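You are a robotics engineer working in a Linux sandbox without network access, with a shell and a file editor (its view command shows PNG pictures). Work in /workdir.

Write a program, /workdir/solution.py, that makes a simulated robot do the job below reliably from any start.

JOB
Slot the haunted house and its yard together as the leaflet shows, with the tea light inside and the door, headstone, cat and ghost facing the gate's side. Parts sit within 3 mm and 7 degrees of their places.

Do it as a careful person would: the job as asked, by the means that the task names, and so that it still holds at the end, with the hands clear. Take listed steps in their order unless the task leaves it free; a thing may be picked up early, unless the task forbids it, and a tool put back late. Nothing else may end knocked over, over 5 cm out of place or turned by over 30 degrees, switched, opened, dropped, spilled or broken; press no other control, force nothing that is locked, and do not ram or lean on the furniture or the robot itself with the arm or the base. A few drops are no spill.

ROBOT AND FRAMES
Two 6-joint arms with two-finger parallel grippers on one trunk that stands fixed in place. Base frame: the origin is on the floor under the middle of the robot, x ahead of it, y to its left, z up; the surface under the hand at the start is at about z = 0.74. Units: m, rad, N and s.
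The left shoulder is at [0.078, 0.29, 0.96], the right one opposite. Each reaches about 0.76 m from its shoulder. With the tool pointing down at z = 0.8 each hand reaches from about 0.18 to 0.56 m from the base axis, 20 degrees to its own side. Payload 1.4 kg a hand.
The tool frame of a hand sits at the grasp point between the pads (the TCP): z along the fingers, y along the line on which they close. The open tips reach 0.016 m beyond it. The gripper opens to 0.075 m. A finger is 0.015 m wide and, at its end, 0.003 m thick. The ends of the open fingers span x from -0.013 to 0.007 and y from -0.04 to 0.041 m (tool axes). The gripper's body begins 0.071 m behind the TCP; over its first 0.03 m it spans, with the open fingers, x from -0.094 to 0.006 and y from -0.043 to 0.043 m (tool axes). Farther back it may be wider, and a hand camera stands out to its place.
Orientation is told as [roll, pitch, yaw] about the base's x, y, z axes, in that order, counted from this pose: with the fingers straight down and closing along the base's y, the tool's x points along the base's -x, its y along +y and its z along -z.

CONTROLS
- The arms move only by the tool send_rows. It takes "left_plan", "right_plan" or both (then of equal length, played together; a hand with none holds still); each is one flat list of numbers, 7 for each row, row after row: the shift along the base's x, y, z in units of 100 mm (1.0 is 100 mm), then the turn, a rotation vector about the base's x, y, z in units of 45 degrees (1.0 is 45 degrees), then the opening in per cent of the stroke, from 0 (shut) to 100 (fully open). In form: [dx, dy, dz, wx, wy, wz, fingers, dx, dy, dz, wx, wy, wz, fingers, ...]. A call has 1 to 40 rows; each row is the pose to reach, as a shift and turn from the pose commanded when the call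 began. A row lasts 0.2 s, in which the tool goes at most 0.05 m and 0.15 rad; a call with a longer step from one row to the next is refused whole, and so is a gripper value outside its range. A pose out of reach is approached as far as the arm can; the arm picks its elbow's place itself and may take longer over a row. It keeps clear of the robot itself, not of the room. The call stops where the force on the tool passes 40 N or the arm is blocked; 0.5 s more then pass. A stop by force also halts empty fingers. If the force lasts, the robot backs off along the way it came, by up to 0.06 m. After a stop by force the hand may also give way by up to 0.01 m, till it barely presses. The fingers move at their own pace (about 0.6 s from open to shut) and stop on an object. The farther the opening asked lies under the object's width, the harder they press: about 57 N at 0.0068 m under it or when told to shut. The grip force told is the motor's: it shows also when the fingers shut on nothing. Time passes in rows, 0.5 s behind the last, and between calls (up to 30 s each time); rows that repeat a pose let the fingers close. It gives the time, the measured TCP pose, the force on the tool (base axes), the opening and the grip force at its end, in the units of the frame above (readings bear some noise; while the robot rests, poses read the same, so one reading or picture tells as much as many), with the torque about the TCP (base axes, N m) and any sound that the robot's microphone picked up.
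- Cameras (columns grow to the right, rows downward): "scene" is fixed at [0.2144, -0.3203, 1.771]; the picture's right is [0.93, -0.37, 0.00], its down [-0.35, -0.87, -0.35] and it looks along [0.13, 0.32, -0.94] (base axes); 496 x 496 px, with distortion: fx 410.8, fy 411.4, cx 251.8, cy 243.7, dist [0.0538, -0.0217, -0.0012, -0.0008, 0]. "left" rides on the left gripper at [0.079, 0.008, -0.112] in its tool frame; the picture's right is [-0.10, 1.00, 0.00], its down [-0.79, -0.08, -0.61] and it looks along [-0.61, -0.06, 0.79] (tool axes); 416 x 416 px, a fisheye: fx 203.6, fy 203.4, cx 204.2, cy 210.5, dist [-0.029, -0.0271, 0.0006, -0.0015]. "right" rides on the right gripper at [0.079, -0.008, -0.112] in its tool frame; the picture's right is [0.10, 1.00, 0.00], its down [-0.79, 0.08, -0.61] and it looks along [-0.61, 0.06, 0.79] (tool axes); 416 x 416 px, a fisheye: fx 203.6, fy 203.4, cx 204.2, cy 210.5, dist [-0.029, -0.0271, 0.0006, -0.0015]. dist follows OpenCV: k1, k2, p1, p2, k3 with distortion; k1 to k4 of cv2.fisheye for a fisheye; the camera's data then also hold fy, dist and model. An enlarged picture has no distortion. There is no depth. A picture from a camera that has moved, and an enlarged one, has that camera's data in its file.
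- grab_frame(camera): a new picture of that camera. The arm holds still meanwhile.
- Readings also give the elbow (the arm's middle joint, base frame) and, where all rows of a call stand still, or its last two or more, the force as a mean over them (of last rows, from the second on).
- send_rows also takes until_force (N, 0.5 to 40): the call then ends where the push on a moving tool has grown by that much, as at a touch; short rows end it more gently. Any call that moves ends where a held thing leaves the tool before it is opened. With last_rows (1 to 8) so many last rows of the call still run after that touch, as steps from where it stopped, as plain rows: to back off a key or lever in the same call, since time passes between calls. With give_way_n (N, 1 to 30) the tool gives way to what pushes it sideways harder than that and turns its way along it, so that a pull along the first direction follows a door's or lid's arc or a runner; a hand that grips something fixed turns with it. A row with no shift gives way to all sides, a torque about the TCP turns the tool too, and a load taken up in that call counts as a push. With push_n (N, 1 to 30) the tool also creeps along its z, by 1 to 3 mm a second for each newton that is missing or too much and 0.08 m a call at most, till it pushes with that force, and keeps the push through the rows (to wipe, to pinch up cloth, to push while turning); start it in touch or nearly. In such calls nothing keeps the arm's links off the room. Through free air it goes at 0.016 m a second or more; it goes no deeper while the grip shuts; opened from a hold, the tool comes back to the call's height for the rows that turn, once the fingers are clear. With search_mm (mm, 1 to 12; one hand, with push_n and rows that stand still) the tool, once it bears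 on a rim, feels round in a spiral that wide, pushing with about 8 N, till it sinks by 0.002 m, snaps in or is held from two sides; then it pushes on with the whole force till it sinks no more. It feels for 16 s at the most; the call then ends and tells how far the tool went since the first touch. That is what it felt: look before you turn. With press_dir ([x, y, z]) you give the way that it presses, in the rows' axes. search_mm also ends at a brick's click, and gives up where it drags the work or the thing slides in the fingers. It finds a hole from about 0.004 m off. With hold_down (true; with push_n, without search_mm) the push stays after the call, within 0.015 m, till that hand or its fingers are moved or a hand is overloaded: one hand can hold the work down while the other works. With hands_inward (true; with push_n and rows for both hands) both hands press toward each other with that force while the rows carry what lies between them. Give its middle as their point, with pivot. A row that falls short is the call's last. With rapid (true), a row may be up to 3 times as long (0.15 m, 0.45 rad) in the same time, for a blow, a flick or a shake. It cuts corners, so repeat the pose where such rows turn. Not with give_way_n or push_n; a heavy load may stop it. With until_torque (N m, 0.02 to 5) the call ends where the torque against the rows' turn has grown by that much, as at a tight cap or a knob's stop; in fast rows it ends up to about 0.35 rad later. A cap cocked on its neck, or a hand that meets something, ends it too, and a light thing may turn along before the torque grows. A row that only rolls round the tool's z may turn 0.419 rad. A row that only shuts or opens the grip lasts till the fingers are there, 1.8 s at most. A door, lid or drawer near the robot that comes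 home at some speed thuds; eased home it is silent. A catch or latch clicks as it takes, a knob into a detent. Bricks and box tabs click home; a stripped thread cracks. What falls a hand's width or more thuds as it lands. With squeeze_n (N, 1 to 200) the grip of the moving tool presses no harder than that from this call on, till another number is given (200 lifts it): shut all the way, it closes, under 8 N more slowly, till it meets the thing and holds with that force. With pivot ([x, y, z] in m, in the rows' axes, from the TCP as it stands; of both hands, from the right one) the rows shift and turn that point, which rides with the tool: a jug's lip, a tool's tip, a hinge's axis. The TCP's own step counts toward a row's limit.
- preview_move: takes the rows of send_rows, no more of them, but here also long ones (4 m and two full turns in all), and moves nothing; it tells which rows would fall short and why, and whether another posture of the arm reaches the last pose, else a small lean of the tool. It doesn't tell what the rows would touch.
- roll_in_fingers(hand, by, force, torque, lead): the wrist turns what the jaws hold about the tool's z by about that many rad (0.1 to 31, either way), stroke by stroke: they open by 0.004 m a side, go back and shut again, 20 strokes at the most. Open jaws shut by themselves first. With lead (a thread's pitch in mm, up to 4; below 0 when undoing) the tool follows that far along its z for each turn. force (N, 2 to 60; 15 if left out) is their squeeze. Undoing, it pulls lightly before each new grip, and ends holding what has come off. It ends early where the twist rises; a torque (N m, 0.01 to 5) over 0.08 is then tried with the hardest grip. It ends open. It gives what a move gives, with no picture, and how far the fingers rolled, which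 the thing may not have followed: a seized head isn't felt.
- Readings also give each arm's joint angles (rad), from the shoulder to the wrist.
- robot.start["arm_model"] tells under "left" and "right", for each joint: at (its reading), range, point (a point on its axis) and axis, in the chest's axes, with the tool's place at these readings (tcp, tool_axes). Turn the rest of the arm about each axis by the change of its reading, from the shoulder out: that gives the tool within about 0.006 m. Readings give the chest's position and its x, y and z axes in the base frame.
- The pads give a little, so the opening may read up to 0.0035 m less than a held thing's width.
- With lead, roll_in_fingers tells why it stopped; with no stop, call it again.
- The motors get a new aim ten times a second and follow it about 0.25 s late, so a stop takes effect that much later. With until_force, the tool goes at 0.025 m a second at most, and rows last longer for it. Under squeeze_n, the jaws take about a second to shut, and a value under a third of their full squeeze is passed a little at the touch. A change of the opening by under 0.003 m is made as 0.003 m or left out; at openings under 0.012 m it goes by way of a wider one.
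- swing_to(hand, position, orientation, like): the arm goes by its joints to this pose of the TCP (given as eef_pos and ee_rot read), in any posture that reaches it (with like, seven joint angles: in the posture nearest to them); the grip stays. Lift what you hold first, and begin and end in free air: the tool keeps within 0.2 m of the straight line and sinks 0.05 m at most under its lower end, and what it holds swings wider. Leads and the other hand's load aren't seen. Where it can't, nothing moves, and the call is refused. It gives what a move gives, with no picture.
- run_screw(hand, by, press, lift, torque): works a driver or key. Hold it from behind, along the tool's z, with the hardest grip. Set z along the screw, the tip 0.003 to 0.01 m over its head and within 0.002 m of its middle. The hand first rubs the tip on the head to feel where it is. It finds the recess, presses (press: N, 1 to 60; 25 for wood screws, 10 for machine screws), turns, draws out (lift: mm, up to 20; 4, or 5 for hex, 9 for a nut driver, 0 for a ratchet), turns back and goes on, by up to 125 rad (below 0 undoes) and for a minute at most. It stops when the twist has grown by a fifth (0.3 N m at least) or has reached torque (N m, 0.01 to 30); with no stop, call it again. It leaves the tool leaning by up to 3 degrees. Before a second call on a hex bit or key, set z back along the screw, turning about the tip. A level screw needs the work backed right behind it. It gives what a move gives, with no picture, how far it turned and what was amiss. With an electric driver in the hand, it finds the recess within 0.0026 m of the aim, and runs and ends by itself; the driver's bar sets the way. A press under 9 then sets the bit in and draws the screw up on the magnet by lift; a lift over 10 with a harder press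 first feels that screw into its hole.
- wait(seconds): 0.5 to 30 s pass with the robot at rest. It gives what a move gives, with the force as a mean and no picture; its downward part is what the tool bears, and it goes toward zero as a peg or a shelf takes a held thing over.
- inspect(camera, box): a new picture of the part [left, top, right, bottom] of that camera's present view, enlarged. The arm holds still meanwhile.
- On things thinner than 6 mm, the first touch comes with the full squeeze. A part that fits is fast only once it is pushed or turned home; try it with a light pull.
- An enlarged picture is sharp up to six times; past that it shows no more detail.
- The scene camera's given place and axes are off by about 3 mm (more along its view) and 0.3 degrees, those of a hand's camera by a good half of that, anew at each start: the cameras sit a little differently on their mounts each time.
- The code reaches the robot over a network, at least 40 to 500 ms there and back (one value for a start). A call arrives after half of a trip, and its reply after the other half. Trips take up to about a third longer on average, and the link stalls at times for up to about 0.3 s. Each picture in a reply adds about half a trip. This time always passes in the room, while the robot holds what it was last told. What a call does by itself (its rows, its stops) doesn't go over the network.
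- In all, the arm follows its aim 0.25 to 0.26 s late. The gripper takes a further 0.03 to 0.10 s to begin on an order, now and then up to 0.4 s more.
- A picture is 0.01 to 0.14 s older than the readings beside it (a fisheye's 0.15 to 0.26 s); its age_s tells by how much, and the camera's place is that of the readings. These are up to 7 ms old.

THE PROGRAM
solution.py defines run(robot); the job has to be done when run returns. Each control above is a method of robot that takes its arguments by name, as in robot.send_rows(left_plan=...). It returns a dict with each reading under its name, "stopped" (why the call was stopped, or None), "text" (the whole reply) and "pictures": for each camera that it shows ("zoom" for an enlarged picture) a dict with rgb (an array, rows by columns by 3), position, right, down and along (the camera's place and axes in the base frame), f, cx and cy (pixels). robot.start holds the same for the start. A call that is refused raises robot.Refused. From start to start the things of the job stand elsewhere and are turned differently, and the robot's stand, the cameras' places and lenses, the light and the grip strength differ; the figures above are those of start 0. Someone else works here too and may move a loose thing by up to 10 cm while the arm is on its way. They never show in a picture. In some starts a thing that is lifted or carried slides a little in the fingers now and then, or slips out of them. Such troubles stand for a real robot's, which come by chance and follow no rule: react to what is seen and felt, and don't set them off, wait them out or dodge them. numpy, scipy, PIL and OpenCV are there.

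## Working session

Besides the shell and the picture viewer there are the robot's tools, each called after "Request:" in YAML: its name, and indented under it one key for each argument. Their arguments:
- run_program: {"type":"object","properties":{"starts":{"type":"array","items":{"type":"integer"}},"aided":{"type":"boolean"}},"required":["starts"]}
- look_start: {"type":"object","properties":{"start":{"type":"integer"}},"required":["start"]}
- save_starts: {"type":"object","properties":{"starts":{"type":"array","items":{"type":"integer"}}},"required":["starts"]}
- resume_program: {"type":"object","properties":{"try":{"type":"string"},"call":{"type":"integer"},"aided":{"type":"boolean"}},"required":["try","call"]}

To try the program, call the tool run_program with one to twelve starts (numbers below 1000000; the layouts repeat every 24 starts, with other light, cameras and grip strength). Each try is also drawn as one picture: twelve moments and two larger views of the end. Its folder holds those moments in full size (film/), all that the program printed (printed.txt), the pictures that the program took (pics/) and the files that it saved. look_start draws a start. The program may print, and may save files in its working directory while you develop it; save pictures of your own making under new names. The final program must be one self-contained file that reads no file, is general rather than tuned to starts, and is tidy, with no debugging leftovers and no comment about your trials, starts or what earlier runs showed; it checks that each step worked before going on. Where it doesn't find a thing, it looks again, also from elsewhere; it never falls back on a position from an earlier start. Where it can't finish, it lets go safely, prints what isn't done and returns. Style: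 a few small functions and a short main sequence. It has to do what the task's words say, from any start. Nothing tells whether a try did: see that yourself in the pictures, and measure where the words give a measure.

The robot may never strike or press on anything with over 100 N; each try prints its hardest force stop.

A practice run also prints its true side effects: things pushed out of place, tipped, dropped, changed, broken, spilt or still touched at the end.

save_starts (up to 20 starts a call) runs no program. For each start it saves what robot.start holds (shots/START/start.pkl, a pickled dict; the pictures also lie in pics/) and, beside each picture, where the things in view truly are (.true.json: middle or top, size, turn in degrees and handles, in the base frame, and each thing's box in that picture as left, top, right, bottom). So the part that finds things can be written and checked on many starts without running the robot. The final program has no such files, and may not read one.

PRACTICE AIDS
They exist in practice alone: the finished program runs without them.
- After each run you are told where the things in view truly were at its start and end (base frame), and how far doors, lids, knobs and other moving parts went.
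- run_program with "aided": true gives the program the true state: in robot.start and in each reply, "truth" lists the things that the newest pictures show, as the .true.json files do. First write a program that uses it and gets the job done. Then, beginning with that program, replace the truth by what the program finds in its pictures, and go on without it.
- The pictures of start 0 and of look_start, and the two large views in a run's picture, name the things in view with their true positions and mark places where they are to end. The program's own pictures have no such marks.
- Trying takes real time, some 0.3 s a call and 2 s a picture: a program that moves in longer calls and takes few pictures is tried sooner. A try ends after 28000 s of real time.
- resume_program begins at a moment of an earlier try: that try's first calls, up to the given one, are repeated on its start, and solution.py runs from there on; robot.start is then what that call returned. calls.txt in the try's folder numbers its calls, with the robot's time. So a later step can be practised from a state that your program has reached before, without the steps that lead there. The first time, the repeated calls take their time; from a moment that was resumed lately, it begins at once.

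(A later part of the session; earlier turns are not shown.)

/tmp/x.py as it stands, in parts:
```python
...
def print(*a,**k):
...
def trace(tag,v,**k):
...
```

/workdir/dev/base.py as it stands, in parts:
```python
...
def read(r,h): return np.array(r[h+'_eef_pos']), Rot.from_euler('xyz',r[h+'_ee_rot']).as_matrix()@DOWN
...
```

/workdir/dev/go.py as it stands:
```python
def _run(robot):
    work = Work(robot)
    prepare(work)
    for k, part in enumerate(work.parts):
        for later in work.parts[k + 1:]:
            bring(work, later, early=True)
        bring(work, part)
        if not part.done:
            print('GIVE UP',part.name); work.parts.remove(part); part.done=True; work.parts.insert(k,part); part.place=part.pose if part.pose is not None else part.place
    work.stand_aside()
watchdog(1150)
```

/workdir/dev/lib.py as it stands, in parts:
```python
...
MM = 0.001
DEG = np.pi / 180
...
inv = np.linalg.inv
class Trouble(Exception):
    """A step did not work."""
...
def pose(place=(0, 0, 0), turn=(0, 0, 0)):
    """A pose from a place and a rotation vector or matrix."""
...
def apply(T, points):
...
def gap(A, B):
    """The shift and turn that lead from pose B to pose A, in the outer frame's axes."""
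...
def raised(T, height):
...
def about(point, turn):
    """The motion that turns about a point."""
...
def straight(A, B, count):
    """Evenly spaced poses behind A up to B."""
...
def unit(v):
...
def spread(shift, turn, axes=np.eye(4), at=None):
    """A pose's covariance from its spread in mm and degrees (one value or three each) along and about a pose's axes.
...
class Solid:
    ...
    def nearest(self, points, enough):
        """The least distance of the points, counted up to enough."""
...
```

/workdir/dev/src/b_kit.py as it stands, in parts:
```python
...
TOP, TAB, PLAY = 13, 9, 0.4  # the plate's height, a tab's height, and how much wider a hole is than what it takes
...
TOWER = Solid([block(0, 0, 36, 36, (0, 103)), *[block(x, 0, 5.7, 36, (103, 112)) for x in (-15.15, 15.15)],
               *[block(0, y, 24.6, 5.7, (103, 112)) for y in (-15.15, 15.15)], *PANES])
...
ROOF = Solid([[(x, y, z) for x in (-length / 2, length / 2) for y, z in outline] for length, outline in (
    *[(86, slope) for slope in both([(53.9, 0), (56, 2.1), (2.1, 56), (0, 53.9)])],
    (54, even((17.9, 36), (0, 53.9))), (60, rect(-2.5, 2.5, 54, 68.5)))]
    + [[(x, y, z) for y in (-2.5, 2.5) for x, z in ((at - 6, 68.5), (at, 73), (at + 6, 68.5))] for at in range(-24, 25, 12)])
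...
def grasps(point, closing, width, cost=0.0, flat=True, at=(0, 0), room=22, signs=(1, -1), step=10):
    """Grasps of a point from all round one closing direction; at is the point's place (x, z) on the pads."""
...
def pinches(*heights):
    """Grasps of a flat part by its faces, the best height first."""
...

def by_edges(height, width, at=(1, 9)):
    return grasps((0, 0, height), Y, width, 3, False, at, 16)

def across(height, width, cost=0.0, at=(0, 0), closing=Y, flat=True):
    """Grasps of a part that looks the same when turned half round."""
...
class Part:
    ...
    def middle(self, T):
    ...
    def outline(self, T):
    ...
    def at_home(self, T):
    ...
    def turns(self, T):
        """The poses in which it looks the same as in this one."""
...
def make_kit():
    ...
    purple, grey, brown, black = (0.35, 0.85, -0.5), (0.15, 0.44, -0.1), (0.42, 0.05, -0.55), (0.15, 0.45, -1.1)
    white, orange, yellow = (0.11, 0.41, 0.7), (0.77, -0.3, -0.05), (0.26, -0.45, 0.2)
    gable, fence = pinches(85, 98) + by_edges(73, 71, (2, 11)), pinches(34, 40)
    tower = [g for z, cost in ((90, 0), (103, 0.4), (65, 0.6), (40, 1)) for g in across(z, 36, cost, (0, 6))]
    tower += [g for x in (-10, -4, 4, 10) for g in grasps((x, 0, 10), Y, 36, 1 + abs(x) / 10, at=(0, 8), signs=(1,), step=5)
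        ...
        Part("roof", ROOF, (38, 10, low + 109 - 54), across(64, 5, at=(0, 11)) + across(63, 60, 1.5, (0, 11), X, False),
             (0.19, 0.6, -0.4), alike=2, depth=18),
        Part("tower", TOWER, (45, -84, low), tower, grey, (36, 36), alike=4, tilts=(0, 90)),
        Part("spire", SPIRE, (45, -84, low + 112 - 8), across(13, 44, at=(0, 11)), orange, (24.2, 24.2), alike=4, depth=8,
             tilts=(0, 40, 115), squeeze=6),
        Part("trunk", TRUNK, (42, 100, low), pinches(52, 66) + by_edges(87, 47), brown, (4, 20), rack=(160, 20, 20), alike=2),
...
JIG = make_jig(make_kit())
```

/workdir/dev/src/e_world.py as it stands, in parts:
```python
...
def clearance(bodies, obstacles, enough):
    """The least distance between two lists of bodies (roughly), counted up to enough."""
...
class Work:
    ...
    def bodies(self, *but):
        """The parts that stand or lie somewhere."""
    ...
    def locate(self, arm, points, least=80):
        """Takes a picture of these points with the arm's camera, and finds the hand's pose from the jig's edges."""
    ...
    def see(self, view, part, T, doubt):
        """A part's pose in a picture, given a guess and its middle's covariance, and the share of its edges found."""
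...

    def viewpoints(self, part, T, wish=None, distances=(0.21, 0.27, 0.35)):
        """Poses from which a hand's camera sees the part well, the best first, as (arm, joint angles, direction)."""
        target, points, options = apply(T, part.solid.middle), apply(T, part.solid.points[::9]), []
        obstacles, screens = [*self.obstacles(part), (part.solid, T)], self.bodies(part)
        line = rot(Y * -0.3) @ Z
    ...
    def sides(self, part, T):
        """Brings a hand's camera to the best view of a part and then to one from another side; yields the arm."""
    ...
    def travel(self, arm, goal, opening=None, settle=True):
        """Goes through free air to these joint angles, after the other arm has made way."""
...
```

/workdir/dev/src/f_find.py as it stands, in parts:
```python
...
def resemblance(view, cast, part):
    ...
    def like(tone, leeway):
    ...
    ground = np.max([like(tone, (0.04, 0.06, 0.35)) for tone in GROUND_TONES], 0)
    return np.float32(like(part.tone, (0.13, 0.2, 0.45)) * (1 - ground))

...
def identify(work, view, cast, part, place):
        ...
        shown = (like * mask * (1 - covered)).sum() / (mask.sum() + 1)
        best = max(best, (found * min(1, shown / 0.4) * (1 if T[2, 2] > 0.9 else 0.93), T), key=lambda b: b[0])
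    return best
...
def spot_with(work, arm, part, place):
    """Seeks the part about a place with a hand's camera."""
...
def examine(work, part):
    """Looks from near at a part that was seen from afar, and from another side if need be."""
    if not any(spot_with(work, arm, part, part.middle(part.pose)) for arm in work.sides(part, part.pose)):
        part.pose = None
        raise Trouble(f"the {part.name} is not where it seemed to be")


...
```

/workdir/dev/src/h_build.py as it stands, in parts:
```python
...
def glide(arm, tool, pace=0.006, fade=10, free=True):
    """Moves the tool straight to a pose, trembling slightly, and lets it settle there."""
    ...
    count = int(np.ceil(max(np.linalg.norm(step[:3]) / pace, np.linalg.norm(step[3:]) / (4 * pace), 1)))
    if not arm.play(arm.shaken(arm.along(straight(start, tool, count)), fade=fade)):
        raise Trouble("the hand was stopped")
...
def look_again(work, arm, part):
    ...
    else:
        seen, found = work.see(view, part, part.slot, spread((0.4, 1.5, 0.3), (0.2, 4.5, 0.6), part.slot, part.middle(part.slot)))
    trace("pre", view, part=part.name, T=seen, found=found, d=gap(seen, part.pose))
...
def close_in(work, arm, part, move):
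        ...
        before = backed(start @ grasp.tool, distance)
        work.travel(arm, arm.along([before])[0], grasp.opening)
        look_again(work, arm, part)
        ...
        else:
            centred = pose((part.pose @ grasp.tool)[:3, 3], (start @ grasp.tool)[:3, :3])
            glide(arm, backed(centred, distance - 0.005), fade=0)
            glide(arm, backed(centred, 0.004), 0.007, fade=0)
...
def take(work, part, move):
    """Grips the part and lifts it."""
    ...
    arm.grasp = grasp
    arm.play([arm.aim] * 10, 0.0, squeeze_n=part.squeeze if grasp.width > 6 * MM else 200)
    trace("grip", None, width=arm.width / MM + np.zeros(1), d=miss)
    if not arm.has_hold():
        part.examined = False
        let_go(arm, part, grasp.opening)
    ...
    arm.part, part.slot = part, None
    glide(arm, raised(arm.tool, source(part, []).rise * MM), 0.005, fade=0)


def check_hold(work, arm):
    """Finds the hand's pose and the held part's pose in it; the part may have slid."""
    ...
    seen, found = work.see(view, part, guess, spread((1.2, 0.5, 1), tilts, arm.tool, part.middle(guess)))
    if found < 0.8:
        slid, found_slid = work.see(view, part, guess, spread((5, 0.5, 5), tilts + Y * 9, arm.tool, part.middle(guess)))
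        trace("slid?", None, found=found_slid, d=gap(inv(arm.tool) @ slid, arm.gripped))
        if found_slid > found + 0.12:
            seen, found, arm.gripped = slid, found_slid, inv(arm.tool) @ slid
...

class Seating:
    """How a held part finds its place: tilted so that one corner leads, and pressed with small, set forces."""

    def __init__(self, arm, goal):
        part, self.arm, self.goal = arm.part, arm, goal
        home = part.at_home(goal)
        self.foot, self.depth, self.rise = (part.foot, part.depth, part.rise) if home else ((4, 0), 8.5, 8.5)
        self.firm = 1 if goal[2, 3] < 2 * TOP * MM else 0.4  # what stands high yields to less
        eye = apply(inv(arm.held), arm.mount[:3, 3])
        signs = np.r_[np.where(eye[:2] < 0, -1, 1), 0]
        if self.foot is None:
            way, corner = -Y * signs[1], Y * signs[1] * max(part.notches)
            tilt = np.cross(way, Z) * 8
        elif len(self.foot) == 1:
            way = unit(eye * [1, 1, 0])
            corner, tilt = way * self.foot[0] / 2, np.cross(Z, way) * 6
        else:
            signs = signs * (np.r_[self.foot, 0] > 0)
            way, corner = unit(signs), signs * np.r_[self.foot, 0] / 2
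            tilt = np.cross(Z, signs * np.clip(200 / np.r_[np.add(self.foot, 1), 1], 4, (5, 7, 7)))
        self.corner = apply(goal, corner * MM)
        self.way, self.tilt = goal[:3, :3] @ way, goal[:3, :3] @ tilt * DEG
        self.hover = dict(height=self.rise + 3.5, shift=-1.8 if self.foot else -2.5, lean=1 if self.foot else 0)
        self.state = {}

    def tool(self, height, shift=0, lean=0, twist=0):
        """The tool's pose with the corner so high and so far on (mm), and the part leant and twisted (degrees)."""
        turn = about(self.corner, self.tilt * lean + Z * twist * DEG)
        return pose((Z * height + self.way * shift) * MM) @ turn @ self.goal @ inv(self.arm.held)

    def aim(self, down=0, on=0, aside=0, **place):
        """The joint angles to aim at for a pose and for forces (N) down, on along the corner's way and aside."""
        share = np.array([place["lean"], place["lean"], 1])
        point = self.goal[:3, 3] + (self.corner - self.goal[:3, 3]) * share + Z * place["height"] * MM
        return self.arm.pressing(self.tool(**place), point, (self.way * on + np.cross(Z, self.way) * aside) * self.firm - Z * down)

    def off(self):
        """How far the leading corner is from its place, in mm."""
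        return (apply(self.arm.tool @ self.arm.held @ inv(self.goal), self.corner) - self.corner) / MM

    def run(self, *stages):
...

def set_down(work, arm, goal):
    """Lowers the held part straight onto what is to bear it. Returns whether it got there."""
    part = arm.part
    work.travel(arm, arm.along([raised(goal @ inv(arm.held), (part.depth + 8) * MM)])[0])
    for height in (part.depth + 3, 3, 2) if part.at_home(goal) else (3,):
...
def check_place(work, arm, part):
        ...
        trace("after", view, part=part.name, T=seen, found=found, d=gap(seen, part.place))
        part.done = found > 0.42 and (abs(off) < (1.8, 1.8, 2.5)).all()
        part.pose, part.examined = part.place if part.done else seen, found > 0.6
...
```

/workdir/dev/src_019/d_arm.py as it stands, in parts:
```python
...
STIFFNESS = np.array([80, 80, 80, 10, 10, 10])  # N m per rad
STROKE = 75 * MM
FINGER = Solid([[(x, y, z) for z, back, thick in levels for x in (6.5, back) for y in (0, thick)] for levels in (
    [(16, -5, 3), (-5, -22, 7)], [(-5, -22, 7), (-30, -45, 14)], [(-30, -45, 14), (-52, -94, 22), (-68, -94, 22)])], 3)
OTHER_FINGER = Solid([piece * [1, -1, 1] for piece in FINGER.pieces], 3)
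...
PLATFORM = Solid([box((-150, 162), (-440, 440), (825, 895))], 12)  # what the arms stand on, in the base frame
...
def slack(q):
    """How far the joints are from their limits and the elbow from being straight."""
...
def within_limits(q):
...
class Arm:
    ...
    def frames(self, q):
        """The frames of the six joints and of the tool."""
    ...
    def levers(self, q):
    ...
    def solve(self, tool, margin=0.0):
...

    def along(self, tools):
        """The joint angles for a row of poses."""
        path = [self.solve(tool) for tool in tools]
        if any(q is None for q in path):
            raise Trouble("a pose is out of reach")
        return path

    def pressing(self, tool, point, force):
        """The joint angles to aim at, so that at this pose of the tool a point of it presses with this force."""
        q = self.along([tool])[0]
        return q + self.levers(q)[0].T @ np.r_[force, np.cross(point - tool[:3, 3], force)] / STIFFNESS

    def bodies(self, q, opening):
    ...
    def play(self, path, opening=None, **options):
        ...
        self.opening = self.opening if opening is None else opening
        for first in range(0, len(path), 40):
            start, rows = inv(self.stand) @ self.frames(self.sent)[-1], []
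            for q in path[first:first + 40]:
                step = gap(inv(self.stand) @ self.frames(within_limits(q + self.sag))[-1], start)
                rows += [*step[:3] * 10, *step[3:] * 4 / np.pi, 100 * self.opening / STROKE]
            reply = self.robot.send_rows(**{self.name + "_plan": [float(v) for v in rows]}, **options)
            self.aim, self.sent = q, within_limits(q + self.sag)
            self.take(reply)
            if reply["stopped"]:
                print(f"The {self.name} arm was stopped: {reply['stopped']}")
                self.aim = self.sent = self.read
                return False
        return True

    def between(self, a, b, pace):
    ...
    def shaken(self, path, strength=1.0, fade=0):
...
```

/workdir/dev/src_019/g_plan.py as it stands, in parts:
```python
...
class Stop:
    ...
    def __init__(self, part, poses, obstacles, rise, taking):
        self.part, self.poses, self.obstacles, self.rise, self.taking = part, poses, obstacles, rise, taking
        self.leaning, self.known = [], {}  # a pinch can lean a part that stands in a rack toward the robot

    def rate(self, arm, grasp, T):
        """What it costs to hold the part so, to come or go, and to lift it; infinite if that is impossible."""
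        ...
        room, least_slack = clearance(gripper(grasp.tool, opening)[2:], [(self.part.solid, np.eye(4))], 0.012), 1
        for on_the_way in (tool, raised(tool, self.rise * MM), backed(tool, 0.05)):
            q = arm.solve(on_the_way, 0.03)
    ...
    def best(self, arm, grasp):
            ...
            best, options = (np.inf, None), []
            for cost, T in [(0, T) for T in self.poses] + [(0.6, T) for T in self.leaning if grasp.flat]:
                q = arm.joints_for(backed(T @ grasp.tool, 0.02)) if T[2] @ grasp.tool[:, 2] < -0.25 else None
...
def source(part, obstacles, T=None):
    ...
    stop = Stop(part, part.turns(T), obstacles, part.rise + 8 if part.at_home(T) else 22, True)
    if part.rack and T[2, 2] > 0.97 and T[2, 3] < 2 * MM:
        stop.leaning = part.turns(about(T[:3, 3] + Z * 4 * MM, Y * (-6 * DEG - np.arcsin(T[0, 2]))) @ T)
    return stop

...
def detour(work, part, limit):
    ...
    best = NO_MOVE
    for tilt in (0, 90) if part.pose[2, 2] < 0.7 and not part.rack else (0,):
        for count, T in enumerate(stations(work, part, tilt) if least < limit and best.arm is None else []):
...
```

View /workdir/dev/a.png

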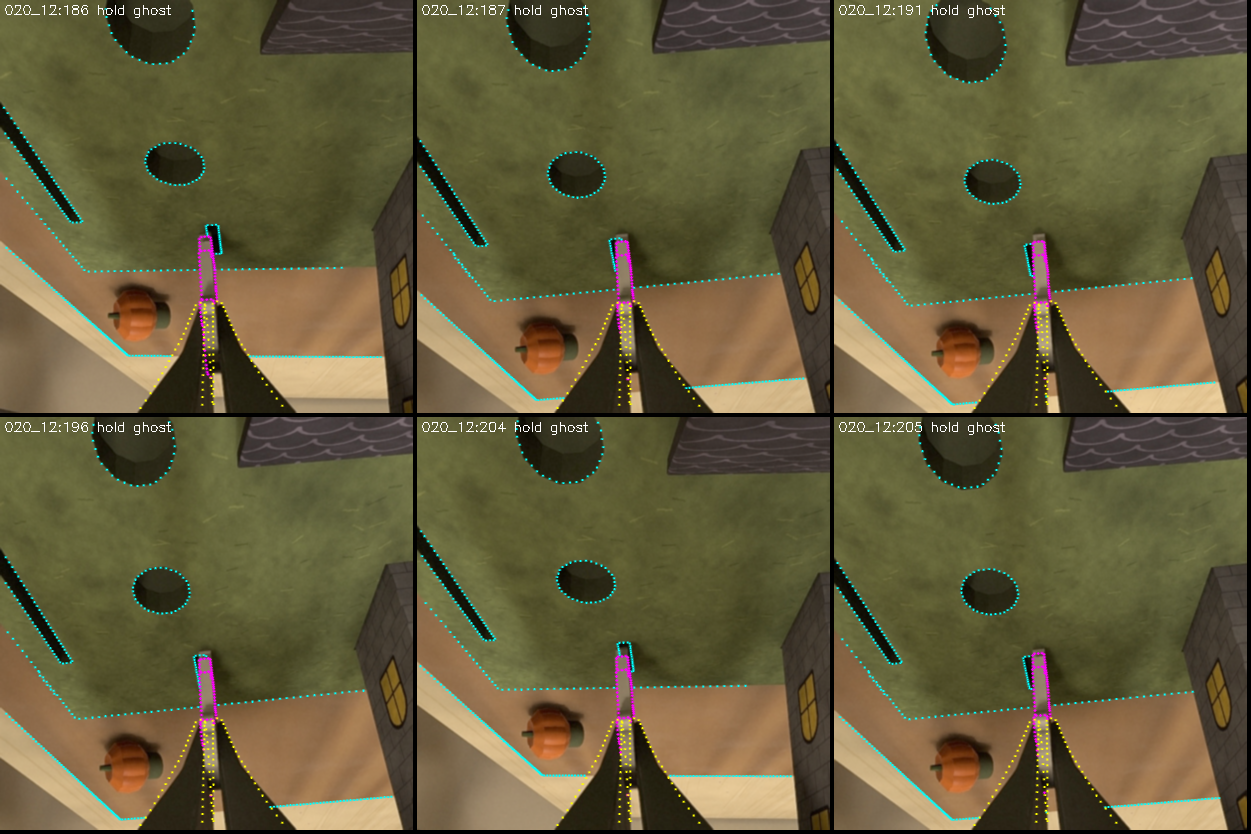

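```bash
cd /workdir; grep -E "shut|lift|open|in  |hold|slid" runs/021_start2/trace.txt | tail -14 | cut -c1-150; cat dev/tq.py | head -60; cat dev/t4.py
```

```text
  20 c20 open  173.8 268.0  80.0   0.0   0.0   0.0 #2 cam 0.93 0.8 part=door wall width=75 F=2,0,-1
  23 c23 shut  173.7 268.0  80.1   0.0   0.0   0.0 #3 cam 1.00 0.4 part=door wall width=71 F=0.6,-0.1,-0.2
  27 c29 lift  171.6 267.6  85.8   0.0   0.0   0.0 #5 cam 0.95 0.5 part=door wall width=0 F=1.9,-0.7,-0.2
  35 c38 in    175.4 134.5 110.0   0.0   0.0   0.0 #7 cam 0.91 0.9 part=stone gable width=44 F=0.9,-0.7,-0.2
  37 c41 open  161.7 132.4 108.3   0.0   0.0   0.0 #8 cam 0.81 1.3 part=stone gable width=44 F=-1,-0.3,0.4
  40 c44 shut  157.9 131.9 107.8   0.0   0.0   0.0 #9 cam 0.90 0.7 part=stone gable width=7 F=-1.5,1.2,1.9
  43 c47 lift  145.9 132.4 106.3   0.0   0.0   0.0 #10 cam 0.75 1.4 part=stone gable width=4 F=4,0,3
  45 c50 lift  143.0 132.3 106.3   0.0   0.0   0.0 #11 cam 0.72 0.6 part=stone gable width=4 F=0.3,-1.2,-0.9
  47 c53 lift  140.6 133.7 106.7   0.0   0.0   0.0 #12 cam 0.73 0.7 part=stone gable width=4 F=2,-2,-2
  50 c56 slid?   4.3   0.0   0.3  -0.0   0.6  -0.3 found=0.77
  50 c56 hold    1.4   0.0  -0.5  -0.1   0.6  -0.4 #13 cam 0.90 1.3 found=0.77 width=0.003
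from tp import *
import sys
DXY={0:(0,0),1:(0,-.05),11:(0,-.05),2:(.15,.1),3:(.1,0),4:(.05,.1),13:(.05,.1),5:(.1,.05),12:(.1,.05),6:(0,.05),7:(0,.05),14:(.1,.1),17:(.1,.1),18:(0,.1)}
F=pickle.load(open('found.pkl','rb'))
def layout(s):
    dx,dy=DXY.get(s,(.05,.05));w=world(dx,dy);o=np.array([.343+dx,-.065+dy,.748]);T={};P={p.name:p for p in w.parts}
    for f in glob.glob(f'/workdir/shots/{s}/**/*.true.json',recursive=True):
        t=json.load(open(f));t=t if isinstance(t,list) else t.get('things',t)
        for x in t: T[x['name']]=x
    for n,k in (('tower','square tower'),('roof','gabled roof'),('spire','tower spire'),('tea light','battery tea light')):
        x=T[k];R=P[n].solid.resting(Y*(np.pi/2 if x['tilt']>45 else 0));c=np.array(x['centre'])-o
        P[n].pose=pose(c*[1,1,0],Z*(x['yaw']+(90 if n=='roof' else -90 if x['tilt']>45 else 0))*DEG)@R
        P[n].pose[2,3]+=ground_height(c)
        if F.get(s,{}).get(n) is not None and n in('roof','tower'): P[n].pose=F[s][n]
    if s==17: P['tower'].pose=pose([.251,-.12,.022],P['tower'].pose[:3,:3])@pose(-Z*.056)
    for n,d in (('orange pumpkin',(-.1,-.3,0)),('yellow pumpkin',(-.14,-.19,-.008))):
        P[n].pose=F.get(s,{}).get(n) if F.get(s,{}).get(n) is not None else pose(d)
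    return w
def home(p,m): return m.goal is not None and any(abs(m.goal-T).max()<1e-6 for T in p.turns(p.place))
if __name__=='__main__':
  for s in [int(a) for a in sys.argv[1:]]:
    w=layout(s);t0=time.time();o=f'{s}:';ok=set()
    def do(p,m):
        global o
        if not home(p,m) or m.cost>4.5 or p.name=='tower': o+=f" [{p.name} {desc(m)}"+('' if home(p,m) else f" ->{np.round(m.goal[:2,3]*1000)} t{np.degrees(np.arccos(min(1,m.goal[2,2]))):.0f}")+']'
        p.pose=m.goal;p.slotted=bool(p.rack);p.done=home(p,m)
    for k,p in enumerate(w.parts):
        for q in w.parts[k+1:]:
            if q.name not in ok:
                m=plan(w,q)
                if not m.arm:
                    B=in_the_way(w,q);o+=f' ({q.name} blocked by {[b.name for b in B]})'
                    for b in B:
                        m=detour(w,b,np.inf)
                        if m.arm: do(b,m)
                    m=plan(w,q) if B else m
                if m.arm:
                    if home(q,m): ok.add(q.name)
                    else: do(q,m)
        for _ in range(4):
            m=plan(w,p)
            if not m.arm: o+=f' **{p.name} NONE**';p.pose=p.place;p.done=True;break
            do(p,m)
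            if p.done: break
    print(o,f'{time.time()-t0:.0f}s',flush=True)
from dv import *
class Wk(Work):
    def __init__(s): s.parts=make_kit();s.arms=[]
w=Wk();K={p.name:p for p in w.parts};rows=[]
for r in ['020_0','020_1','020_6','020_9','020_12','019_0','019_8']:
    L=load(r);seen=set()
    for i,e in enumerate(L):
        if e['tag'] in('wide','overview'): ov=lview(e);cast=None
        if e['tag']!='spot' or e['T'] is None or K[e['part']].rack: continue
        key=(e['part'],tuple(np.round(e['camera'][:3,3]*50)),tuple(np.round(e['at']/15)))
        if key in seen: continue
        seen.add(key)
        if cast is None: cast=colour_cast(ov)
        p=K[e['part']];v=lview(e);T=e['T']
        for q in w.parts: q.pose=e['poses'].get(q.name)
        ed=Edges(v,[(p.solid,T)],[*v.screens,*[(*b,.0005) for b in w.bodies(p)],(JIG,np.eye(4),-.0005)])
        f=fit([ed],p.middle(T),spread(.3,.3),False)[2]
        mask=v.silhouette([(p.solid,T)]);cov=v.silhouette([b[:2] for b in v.screens]+w.bodies(p))
        m=(cv2.erode(mask,np.ones((5,5)))>0)&(cov==0)
        if m.sum()<10: continue
        sh=(tones(v.rgb)-cast)[m];like=resemblance(v,cast,p)
        if f>.45: rows.append((p.name,r,i,'H' if v.screens else 'S',f,(like*mask*(1-cov)).sum()/mask.sum(),np.median(sh,0),p.middle(T)/MM,np.degrees(np.arccos(min(T[2,2],1)))))
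for x in sorted(rows,key=lambda x:(x[0],x[1],x[2])): print(f'{x[0][:6]:6} {x[1]}:{x[2]} {x[3]} f{x[4]:.2f} s{x[5]:.2f}',' '.join(f'{t:.2f}' for t in x[6]),f'@{x[7][0]:.0f},{x[7][1]:.0f} t{x[8]:.0f}')
```

```bash
cd /workdir; for s in 2 5 12; do echo == $s; sed -n '/slack/,$p' runs/021_start$s/trace.txt | cut -c1-140 | head -16; done
```

```text
== 2
!! slack 0.07 [ 0.    -0.5   -0.866]
  33 c34 pre     0.1  -0.1   0.1   0.0   3.7   0.1 #6 cam 0.86 1.7 found=0.76
  35 c38 in    175.4 134.5 110.0   0.0   0.0   0.0 #7 cam 0.91 0.9 part=stone gable width=44 F=0.9,-0.7,-0.2
  37 c41 open  161.7 132.4 108.3   0.0   0.0   0.0 #8 cam 0.81 1.3 part=stone gable width=44 F=-1,-0.3,0.4
  40 c44 shut  157.9 131.9 107.8   0.0   0.0   0.0 #9 cam 0.90 0.7 part=stone gable width=7 F=-1.5,1.2,1.9
  43 c47 lift  145.9 132.4 106.3   0.0   0.0   0.0 #10 cam 0.75 1.4 part=stone gable width=4 F=4,0,3
  45 c50 lift  143.0 132.3 106.3   0.0   0.0   0.0 #11 cam 0.72 0.6 part=stone gable width=4 F=0.3,-1.2,-0.9
  47 c53 lift  140.6 133.7 106.7   0.0   0.0   0.0 #12 cam 0.73 0.7 part=stone gable width=4 F=2,-2,-2
  50 c56 slid?   4.3   0.0   0.3  -0.0   0.6  -0.3 found=0.77
  50 c56 hold    1.4   0.0  -0.5  -0.1   0.6  -0.4 #13 cam 0.90 1.3 found=0.77 width=0.003
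!! a pose is out of reach
!! real 50s cpu 5s
== 5
!! slack 0.18 [ 0.    -0.342 -0.94 ]
  31 c34 pre    -0.1   0.1   0.1  -0.0   3.3  -0.1 #6 cam 0.90 2.6 found=0.86
  32 c38 in    171.8 132.5 110.4   0.0   0.0   0.0 #7 cam 0.85 1.4 part=stone gable width=44 F=2,-0,0
  34 c41 open  164.3 132.9 105.1   0.0   0.0   0.0 #8 cam 0.77 0.6 part=stone gable width=44 F=3,-1,0
  38 c44 shut  159.8 132.7 104.6   0.0   0.0   0.0 #9 cam 0.84 0.3 part=stone gable width=6 F=2,-0,1
  40 c47 lift  151.4 133.2 103.1   0.0   0.0   0.0 #10 cam 0.81 0.7 part=stone gable width=4 F=-1.6,0.5,-0.6
  42 c50 lift  150.4 134.1 104.0   0.0   0.0   0.0 #11 cam 0.80 1.0 part=stone gable width=4 F=-3,-0,-3
  44 c53 lift  150.7 138.1 112.8   0.0   0.0   0.0 #12 cam 0.71 2.1 part=stone gable width=4 F=3,-1,-0
  46 c56 hold    3.2  -0.5   0.8   0.1   1.1  -0.1 #13 cam 0.89 0.7 found=0.94 width=0.0029
  50 c58 hold    3.1  -0.3   0.7   0.0   1.1  -0.2 #14 cam 0.94 2.8 found=0.92 width=0.0029
  52 c60 hold    3.2   0.1   0.8  -0.1   1.2  -0.4 #15 cam 0.96 0.8 found=0.92 width=0.0029
  52 c60 hover  -1.2  -1.1  -2.0   0.0   0.4   0.2 way=-0.7,-0.7,0
  54 c61 stage -16.8  -4.3   6.3   3.6  -2.7  -1.1 s=h9.0 l1.0 d2.5 o2.0
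!! a pose is out of reach
!! real 54s cpu 5s
== 12
!! slack 0.16 [ 0.    -0.342 -0.94 ]
  31 c34 pre    -0.2  -0.1   0.1   0.0   3.2  -0.1 #6 cam 0.89 1.8 found=0.85
  33 c38 in    171.7 136.0 104.7   0.0   0.0   0.0 #7 cam 0.85 1.8 part=stone gable width=44 F=0.8,0.3,-0.7
  35 c41 open  160.0 133.7  99.9   0.0   0.0   0.0 #8 cam 0.86 1.8 part=stone gable width=44 F=3,-1,0
  38 c44 shut  157.1 133.9  99.7   0.0   0.0   0.0 #9 cam 0.80 0.5 part=stone gable width=5 F=0.2,0.4,-0.1
  40 c47 lift  152.0 134.3  99.0   0.0   0.0   0.0 #10 cam 0.85 1.0 part=stone gable width=4 F=4,0,0
  42 c50 lift  150.8 135.2  99.8   0.0   0.0   0.0 #11 cam 0.83 0.6 part=stone gable width=4 F=2,-1,-1
  44 c53 lift  150.3 137.9 102.1   0.0   0.0   0.0 #12 cam 0.83 0.4 part=stone gable width=4 F=6,-2,-2
  47 c56 hold    4.3   1.2   1.2  -0.3   1.6  -0.4 #13 cam 0.87 0.6 found=0.92 width=0.003
!! a pose is out of reach
!! real 47s cpu 5s
```

```bash
cd /workdir/dev; cp -r src src_021; python3 - <<'E'
import re
def sub(f,a,b,n=1):
    s=open('src/'+f).read(); assert s.count(a)>=1,(f,a); s=s.replace(a,b) if n==0 else s.replace(a,b,n); open('src/'+f,'w').write(s)
# kit
sub('b_kit.py','''    gable, fence = pinches(85, 98) + by_edges(73, 71, (2, 11)), pinches(34, 40)
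''','''    gable, fence = pinches(85, 98) + leaning_pinches(99), pinches(34, 40)
''')
sub('b_kit.py','''def by_edges(''','''def leaning_pinches(height):
    """Pinches of a tip, opened so wide that the hand can lean farther than the part."""
    return [g for g in grasps((0, 0, height), X, 4, 1, at=(0, 8), room=40) if g.tool[2, 2] < -0.5]


def by_edges(''')
sub('b_kit.py','''across(13, 44, at=(0, 11)), orange, (24.2, 24.2), alike=4, depth=8,
             tilts''','''across(13, 44, at=(0, 11)), (0.86, -0.54, -0.55),
             (24.2, 24.2), alike=4, depth=8, tilts''')
sub('b_kit.py',"white, orange, yellow = (0.11, 0.41, 0.7), (0.77, -0.3, -0.05), (0.26, -0.45, 0.2)","white, orange, yellow = (0.13, 0.37, 0.55), (0.78, -0.31, -0.25), (0.28, -0.48, 0)")
sub('b_kit.py',"(0.19, 0.6, -0.4), alike=2","(0.19, 0.6, -0.6), alike=2")
# arm
sub('d_arm.py','''        for first in range(0, len(path), 40):
            start, rows = inv(self.stand) @ self.frames(self.sent)[-1], []
            for q in path[first:first + 40]:
                step = gap(inv(self.stand) @ self.frames(within_limits(q + self.sag))[-1], start)
                rows += [*step[:3] * 10, *step[3:] * 4 / np.pi, 100 * self.opening / STROKE]
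            reply = self.robot.send_rows(**{self.name + "_plan": [float(v) for v in rows]}, **options)
            self.aim, self.sent = q, within_limits(q + self.sag)
            self.take(reply)
            if reply["stopped"]:
                print(f"The {self.name} arm was stopped: {reply['stopped']}")
                self.aim = self.sent = self.read
                return False
        return True
''','''        tools = [inv(self.stand) @ self.frames(self.sent)[-1]]
        for q in path:
            tool = inv(self.stand) @ self.frames(within_limits(q + self.sag))[-1]
            length = np.linalg.norm(gap(tool, tools[-1]).reshape(2, 3), axis=1) / LONGEST_ROW
            tools += straight(tools[-1], tool, 1 + int(length.max()))
        for first in range(0, len(tools) - 1, 40):
            steps = [gap(tool, tools[first]) for tool in tools[first + 1:first + 41]]
            rows = [float(v) for s in steps for v in (*s[:3] * 10, *s[3:] * 4 / np.pi, 100 * self.opening / STROKE)]
            reply = self.robot.send_rows(**{self.name + "_plan": rows}, **options)
            self.take(reply)
            if reply["stopped"]:
                print(f"The {self.name} arm was stopped: {reply['stopped']}")
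                self.aim = self.sent = self.read
                return False
        self.aim, self.sent = path[-1], within_limits(path[-1] + self.sag)
        return True
''')
sub('d_arm.py',"STROKE = 75 * MM\n","STROKE = 75 * MM\nLONGEST_ROW = (0.049, 0.147)\n")
sub('d_arm.py','''    def pressing(self, tool, point, force):
        """The joint angles to aim at, so that at this pose of the tool a point of it presses with this force."""
        q = self.along([tool])[0]
        return q + self.levers(q)[0].T @ np.r_[force, np.cross(point - tool[:3, 3], force)] / STIFFNESS
''','''    def nearest(self, tool):
        """The joint angles for this pose or, at the edge of the arm's reach, for one a little short of it."""
        inward = unit(apply(self.stand, np.array([0.06, 0.3 * self.side, 0.8])) - tool[:3, 3])
        for short in np.arange(0, 7, 0.5) * MM:
            q = self.solve(pose(inward * short) @ tool, -0.015)
            if q is not None:
                return q
        raise Trouble("a pose is out of reach")

    def pressing(self, tool, point, force):
        """The joint angles to aim at, so that at this pose of the tool a point of it presses with this force."""
        q = self.nearest(tool)
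        return q + self.levers(q)[0].T @ np.r_[force, np.cross(point - tool[:3, 3], force)] / STIFFNESS
''')
sub('d_arm.py','''    def along(self, tools):
        """The joint angles for a row of poses."""
        path = [self.solve(tool) for tool in tools]
        if any(q is None for q in path):
            raise Trouble("a pose is out of reach")
        return path

''','')
sub('e_world.py',"obstacles, screens = [*self.obstacles(part), (part.solid, T)], self.bodies(part)","obstacles, screens = [*self.obstacles(part), (part.solid, T)], [*self.bodies(part), (PLATFORM, self.arms[0].stand)]")
sub('e_world.py','''    def viewpoints(self''','''    def see_racked(self, view, part):
        """The same for a part in a rack or slot, where it may lean either way."""
        foot = apply(part.slot, Z * 4 * MM)
        guesses = [about(foot, Y * lean * DEG) @ part.slot for lean in (0, 6, -6)]
        fits = [self.see(view, part, T, spread((0.3, 2, 0.3), (0.2, 2.5, 0.6), pose(foot), part.middle(T))) for T in guesses]
        return max(fits, key=lambda result: result[1] - 2 * np.linalg.norm(apply(result[0], Z * 4 * MM) - foot) * 10)

    def viewpoints(self''')
# find
sub('f_find.py',"like(part.tone, (0.13, 0.2, 0.45))","like(part.tone, (0.13, 0.2, 0.55))")
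sub('f_find.py',"shown / 0.4","shown / 0.25")
sub('f_find.py','''    if not any(spot_with(work, arm, part, part.middle(part.pose)) for arm in work.sides(part, part.pose)):
        part.pose = None
        raise Trouble(f"the {part.name} is not where it seemed to be")
''','''    for arm in work.sides(part, part.pose):
        if part.slot is not None:
            seen, found = work.see_racked(work.locate(arm, part.outline(part.slot)), part)
            trace("rack", None, part=part.name, found=found, d=gap(seen, part.slot))
            if found > 0.5:
                part.pose, part.examined = seen, True
        if part.examined or spot_with(work, arm, part, part.middle(part.pose)):
            return
    part.pose = None
    raise Trouble(f"the {part.name} is not where it seemed to be")
''')
# plan
sub('g_plan.py','''        self.leaning, self.known = [], {}  # a pinch can lean a part that stands in a rack toward the robot

    def rate(self, arm, grasp, T):''','''        self.racked, self.known = False, {}

    def options(self, grasp):
        """The poses for a grasp and their costs. A pinch can lean a part that stands in a rack toward the robot."""
        yield from ((0, T) for T in self.poses)
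        for T in self.poses if self.racked and grasp.width < 6 * MM else ():
            T = about(T[:3, 3] + Z * 4 * MM, Y * (-6 * DEG - np.arcsin(T[0, 2]))) @ T
            for more in (0, 6, 12, 18) if grasp.opening > 0.04 else (0,):
                yield 0.6 + more / 8, about((T @ grasp.tool)[:3, 3], Y * -more * DEG) @ T

    def rate(self, arm, grasp, T):''')
sub('g_plan.py','''        for on_the_way in (tool, raised(tool, self.rise * MM), backed(tool, 0.05)):''','''        entry = pose(X * 0.008 * (self.racked and T[0, 2] < -0.1)) @ tool
        for on_the_way in (entry, raised(tool, self.rise * MM), backed(entry, 0.05)):''')
sub('g_plan.py','''[(0, T) for T in self.poses] + [(0.6, T) for T in self.leaning if grasp.flat]:''','''self.options(grasp):''')
sub('g_plan.py','''    if part.rack and T[2, 2] > 0.97 and T[2, 3] < 2 * MM:
        stop.leaning = part.turns(about(T[:3, 3] + Z * 4 * MM, Y * (-6 * DEG - np.arcsin(T[0, 2]))) @ T)
''','''    stop.racked = bool(part.rack) and T[2, 2] > 0.95 and T[2, 3] < 2 * MM
''')
sub('g_plan.py',"for tilt in (0, 90) if part.pose[2, 2] < 0.7 and not part.rack else (0,):","for tilt in part.tilts[:2] if part.pose[2, 2] < 0.7 and not part.rack else (0,):")
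# build
sub('h_build.py',"arm.shaken(arm.along(straight(start, tool, count)), fade=fade)","arm.shaken([arm.nearest(T) for T in straight(start, tool, count)], fade=fade)")
sub('h_build.py',"        seen, found = work.see(view, part, part.slot, spread((0.4, 1.5, 0.3), (0.2, 4.5, 0.6), part.slot, part.middle(part.slot)))","        seen, found = work.see_racked(view, part)")
sub('h_build.py',"work.travel(arm, arm.along([before])[0], grasp.opening)","work.travel(arm, arm.nearest(before), grasp.opening)")
sub('h_build.py','''            centred = pose((part.pose @ grasp.tool)[:3, 3], (start @ grasp.tool)[:3, :3])
''','''            pull = np.clip(((start - part.pose) @ grasp.tool)[0, 3], 0.008 - grasp.opening / 2, 0)
            centred = pose((part.pose @ grasp.tool)[:3, 3] + X * pull, (start @ grasp.tool)[:3, :3])
''')
sub('h_build.py','''    arm.play([arm.aim] * 10, 0.0, squeeze_n=part.squeeze if grasp.width > 6 * MM else 200)
    trace("grip", None, width=arm.width / MM + np.zeros(1), d=miss)
    if not arm.has_hold():
''','''    askew = part.slot is not None and start[0, 2] < -0.17  # a light grip lets the part swing into line as it comes free
    arm.play([arm.aim] * 10, 0.0, squeeze_n=8 if askew else part.squeeze if grasp.width > 6 * MM else 200)
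    trace("grip", None, width=arm.width / MM + np.zeros(1), d=miss)
    if not (arm.has_hold() or askew and MM < arm.width < 0.012):
''')
sub('h_build.py','''    glide(arm, raised(arm.tool, source(part, []).rise * MM), 0.005, fade=0)
''','''    clear = raised(arm.tool, source(part, []).rise * MM)
    for more in (0, 0.005, 0.01, 0.015):
        glide(arm, raised(clear, more), 0.003 if askew else 0.005, fade=6 * (more > 0), free=False)
        trace("lift", None, width=arm.width / MM + np.zeros(1), d=gap(arm.tool, clear))
        if arm.tool[2, 3] > clear[2, 3] - 0.01:
            break
    if askew:
        arm.play([arm.aim] * 3, squeeze_n=200)
''')
sub('h_build.py',"    if found < 0.8:\n","    if found < 0.72:\n")
sub('h_build.py',"found_slid > found + 0.12","found_slid > found + 0.15")
sub('h_build.py',"work.travel(arm, arm.along([raised(goal @ inv(arm.held), (part.depth + 8) * MM)])[0])","work.travel(arm, arm.nearest(raised(goal @ inv(arm.held), (part.depth + 8) * MM)))")
sub('h_build.py',"part.done = found > 0.42 and (abs(off) < (1.8, 1.8, 2.5)).all()","part.done = found > 0.42 and abs(off[2]) < 2.5 and abs(off[:2]).max() < (1.8 if part.solid is ROOF else 3.5)")
s=open('src/h_build.py').read()
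a=s.index('class Seating:');b=s.index('def set_down(')
new='''class Seating:
    """How a held part finds its place: tilted so that one corner leads, and pressed with small, set forces.

    The corner lands short of its own, and slides on along way and then aside; both are in the part's axes.
    """

    def __init__(self, arm, goal, way, side, size):
        part, self.arm, self.goal = arm.part, arm, goal
        home = part.at_home(goal)
        self.foot, self.depth, self.rise = (part.foot, part.depth, part.rise) if home else ((4, 0), 8.5, 8.5)
        self.firm = 1 if goal[2, 3] < 2 * TOP * MM else 0.4  # what stands high yields to less
        if self.foot is None:
            corner, tilt, lead = -way * max(part.notches), -way * 8, (2.5, 0)
        elif len(self.foot) == 1:
            corner, tilt, lead = way * self.foot[0] / 2, way * max(6, 170 / self.foot[0]), (3, 0)
        else:
            depth, width = self.foot
            corner, lead = (way * depth + side * width) / 2, (2, 4 * (width > 0)) if depth == 4 else (2.5, 2.5)
            tilt = way * np.clip(200 / depth, 4, 10) + side * (width and np.clip(200 / width, 4, 7))
        self.corner, self.cornered = apply(goal, corner * MM), lead[1] > 0
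        self.way, self.side, self.tilt = np.array([way, side, np.cross(Z, tilt) * size * DEG]) @ goal[:3, :3].T
        self.state = self.hover = dict(height=self.rise + 3.5, back=lead[0], short=lead[1], lean=1 if self.foot else 0)

    def tool(self, height, back=0, short=0, lean=0, twist=0):
        """The tool's pose with the corner so high and so far from its place (mm), and the part leant and twisted."""
        turn = about(self.corner, self.tilt * lean + Z * twist * DEG)
        return pose((Z * height - self.way * back - self.side * short) * MM) @ turn @ self.goal @ inv(self.arm.held)

    def cost(self, obstacles):
        """How tight it is for the arm and the part; infinite if there is no room."""
        arm, room, least_slack = self.arm, 0.008, 0.15
        for height, lean in ((self.rise + 8.5, self.hover["lean"]), (self.depth - 3, 1)):
            tool = self.tool(**{**self.hover, "height": height, "lean": lean})
            q = arm.solve(tool)
            if q is None:
                return np.inf
            standing = [body for body in obstacles if body[0] is not JIG and body[0] is not TOWER and self.foot]
            room = leeway(arm.bodies(q, arm.width), obstacles, clearance([(arm.part.solid, tool @ arm.held)], standing, room))
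            least_slack = min(least_slack, slack(q))
        return 0.008 / max(room, 0.0005) - 1 + 1.5 - 10 * least_slack

    def aim(self, down=0, on=0, aside=0, **place):
        """The joint angles to aim at for a pose and for forces (N) down, on and aside."""
        share = np.array([place["lean"], place["lean"], 1])
        point = self.goal[:3, 3] + (self.corner - self.goal[:3, 3]) * share + Z * place["height"] * MM
        return self.arm.pressing(self.tool(**place), point, (self.way * on + self.side * aside) * self.firm - Z * down)

    def off(self):
        """How far the leading corner is from its place, in mm."""
        return (apply(self.arm.tool @ self.arm.held @ inv(self.goal), self.corner) - self.corner) / MM

    def run(self, *stages):
        """Goes through stages, each a number of rows and the values that change in them; returns the corner's height."""
        path = []
        for count, changes in stages:
            before, self.state = self.state, {**self.state, **changes}
            for share in (np.arange(count) + 1) / count:
                path.append(self.aim(**{name: before.get(name, 0) * (1 - share) + value * share
                                        for name, value in self.state.items()}))
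        if not self.arm.play(self.arm.shaken(path)):
            raise Trouble("the hand was stopped")
        trace("stage", None, d=np.r_[self.off() @ np.c_[self.way, self.side, Z] * MM, gap(self.arm.tool @ self.arm.held, self.goal)[3:]],
              s=" ".join(f"{n[0]}{v:.1f}" for n, v in self.state.items() if v))
        return self.off()[2]

    def missed(self):
        """Whether the corner has slid past its place."""
        return self.off()[2] > self.depth - 1.4 and max(self.off() @ self.way, self.off() @ self.side) > 6

    def enter(self):
        """Sets the corner in, slides it home and rights the part there."""
        height = self.run((2, dict(height=self.depth)), (3, dict(down=2.5)), (2, {}), (6, dict(on=1, back=0)))
        for on in (1.5, 2, 2.5):
            if height > self.depth - 1.4 and not self.missed():
                height = self.run((3, dict(on=on, twist=1.5)), (3, dict(twist=-1.5)), (2, dict(twist=0)))
        if not self.missed():
            height = self.run((6, dict(height=height, short=0, on=1.5, aside=2 * self.cornered)),
                              (3, dict(twist=1.5, on=1.5 if self.cornered else 2.5)), (3, dict(twist=-1.5)), (2, dict(twist=0)))
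        if not self.missed():
            height = self.run((2, dict(height=height, down=3.5)), (7, dict(lean=0, on=1.5)), (2, dict(twist=1.5)),
                              (3, dict(twist=-1.5)), (2, dict(twist=0, on=0, aside=0)))
        return height

    def hook(self):
        """Sweeps a notched part slowly to and fro till it sinks. It is tilted at first, so that one notch catches."""
        self.run((12, dict(height=self.depth + 4)), (5, dict(height=self.depth + 2, lean=1)))
        height = self.run((2, dict(height=self.depth)), (2, dict(down=1.5)))
        on, sense, lean = 0, 1, 1
        for _ in range(22):
            on += 0.4 * sense
            height = self.run((5, dict(height=height, on=on, lean=lean)))
            if apply(self.arm.tool @ self.arm.held @ inv(self.goal), 2 * self.goal[:3, 3] - self.corner)[2] \\
                    < self.corner[2] + (self.depth - 7) * MM:
                break
            if sense * self.off() @ self.way > 3.5 or sense * on > 2.2:
                sense, lean = -sense, 0.3
        return self.run((4, dict(height=height, on=0, lean=0, back=0)))

    def press_home(self, height):
        """Presses the part down with a wiggle that grows while it sticks."""
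        size = 1.0
        for _ in range(10):
            if height < 0.5 or size > (1.2 if height < 2.5 else 2.2) or self.missed():
                break
            before = height
            height = self.run((3, dict(height=max(height - 2, 0), down=2 + 2 * size, on=size, twist=size, lean=0.1 * size)),
                              (3, dict(on=0, aside=size, twist=-size, lean=0)),
                              (3, dict(on=-size, aside=0, twist=size, lean=-0.1 * size)),
                              (3, dict(on=0, aside=-size, twist=-size, lean=0)), (2, dict(aside=0, twist=0)))
            size += 0.5 * (height > before - 2)
        return height


def seatings(work, arm, goal):
    """The ways to seat the held part: one for each leading corner that there is room for, the easiest first."""
    part, obstacles = arm.part, work.obstacles()
    eye, closing = apply(inv(arm.held), arm.mount[:3, 3]), unit(arm.held[1, :3] * [1, 1, 0])
    if part.at_home(goal) and part.notches:
        return [Seating(arm, goal, Y * sense * np.sign(eye[1]), X, 1) for sense in (-1, -1, 1)]
    if part.foot and len(part.foot) == 1:
        corners = [(way, np.cross(Z, way)) for way in (closing, -closing)]
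    else:
        corners = list(itertools.product((X, -X), (Y, -Y)))
    rated = []
    for corner in corners:
        options = [(Seating(arm, goal, *corner, size), 4 * (1 - size)) for size in (1, 0.7, 0.45)]
        rated.append(min([(cost + option.cost(obstacles), option) for option, cost in options], key=lambda pair: pair[0]))
    rated.sort(key=lambda pair: pair[0])
    return [option for cost, option in rated if cost <= rated[0][0] + 3]


def seat(work, arm, goal):
    """Fits the held part into its place, or into a rack or slot. Returns whether it went in."""
    for count, way in zip(range(4), itertools.cycle(seatings(work, arm, goal))):
        if count == 0:
            work.travel(arm, arm.nearest(raised(way.tool(**way.hover), 5 * MM)))
            check_hold(work, arm)
        glide(arm, way.tool(**way.hover), 0.004)
        check_hold(work, arm)
        trace("hover", None, d=gap(arm.tool, way.tool(**way.hover)), way=way.way, side=way.side, tilt=way.tilt / DEG)
        way.state = way.hover
        height = way.press_home(way.enter() if way.foot else way.hook())
        if not way.missed():
            way.run((4, dict(height=height, down=0.5, on=0, aside=0)))
            check_hold(work, arm)
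            trace("end", None, d=gap(arm.tool @ arm.held, goal))
            if gap(arm.tool @ arm.held, goal)[2] < 4.5 * MM:
                return True
        way.run((3 + int(max(way.rise - height, 0)) // 4, dict(height=way.rise + 7, down=0, on=0, aside=0)))
    return False


'''
open('src/h_build.py','w').write(s[:a]+new+s[b:])
E
grep -n "along(" src/*.py; ./x.sh go.py; cat t.py | head -40
```

```text
from tq import *
def why(w,st,arm,g,T):
    tool=T@g.tool;op=g.opening if st.taking else release_opening(g)
    if tool[2,2]>-.25: return 'up'
    best=(1,'')
    for nm,t in (('at',tool),('back',backed(tool,.05)),('up',raised(tool,st.rise*MM))):
        q=arm.solve(t,.03)
        if q is None:
            q=arm.joints_for(t)
            return nm+(':far' if q is None else ':lim%d'%np.argmin(np.minimum(q-LIMITS[:,0],LIMITS[:,1]-q)*[1,1,.3,1,1,1]))
        names=[p.name for p in w.parts if p.pose is not None and p is not st.part]+['jig','room','plat','wall']
        for bn,b in zip(['f1','f2','palm','cam','wrist','fore'],arm.bodies(q,op)):
            for on,o in zip(names,st.obstacles):
                c=clearance([b],[o],.012)
                if c<best[0]: best=(c,f'{bn}/{on[:6]}')
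    return f'{best[0]*1000:.0f}'+(best[1] if best[0]<.0119 else '')
if __name__=='__main__':
  for s in (5,17):
    w=layout(s);p=w.parts[6];w.parts[8].pose=w.parts[9].pose=None
    a=source(p,p.pose,False,w.obstacles(p))
    for arm in w.arms:
        for g in p.grasps:
            for T in a.poses:
                r=why(w,a,arm,g,T)
                if r!='up' and 'at:' not in r and (T@g.tool)[0,2]>0 and abs((T@g.tool)[2,1])<.3 and (T@g.tool)[2,0]<0: print(s,arm.name[0],np.round((T@g.tool)[:3,2],1),np.round(g.tool[2,3]*1000),r)
```

```bash
cd /workdir/dev; (timeout 550 python3 tq.py 2 3 5 > o1.txt 2>&1 &  timeout 550 python3 tq.py 12 14 1 17 > o2.txt 2>&1; wait); cat o1.txt o2.txt
```

```text
2: [trunk  5.5lE 50  94 ->[-78. -78.] t0] [tree top  7.8rE 60  84 ->[-78.  91.] t0] [stone gable  7.0lF 30 106] [door wall  6.0lF 30 106] [left window wall  5.4lF 20  60] [tower  3.3rF 60 106] [ghost  5.2lE 30  41] 34s
3: [stone gable  5.4lF 40 105] [right window wall  4.5lF 40  65] [tower  2.7lF 60  93] [tree top  4.9rF 40  94] [ghost  5.9lE 50  40] 22s
5: (tower blocked by ['trunk', 'tree top']) [trunk  5.6lE 40  95 ->[-78. -78.] t0] [tree top  6.0rF 40  88 ->[-78.  91.] t0] [tower 17.4rF140   4 ->[ -53. -237.] t90] [stone gable  4.6lF 40 105] [tower  3.9rF 60  93] [ghost  5.3lE 40  41] 51s
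12: [stone gable  4.6lF 40 105] [tower  0.5rF 20  96] [tree top  4.9rF 50  94] [ghost  5.3lE 40  41] 23s
14: [tower  2.0lF 60  93] [tree top  5.2rF 70  88] [ghost  4.5lF 20  46] 22s
1: [tower  0.3rF  0  96] 20s
17: (tower blocked by ['tree top']) [tree top  5.8rF 60  88 ->[-78. -71.] t0] [tower 12.1rF120  37 ->[-128. -157.] t90] [tower  2.8rF 70  92] [ghost  4.5lF 20  46] 40s
```

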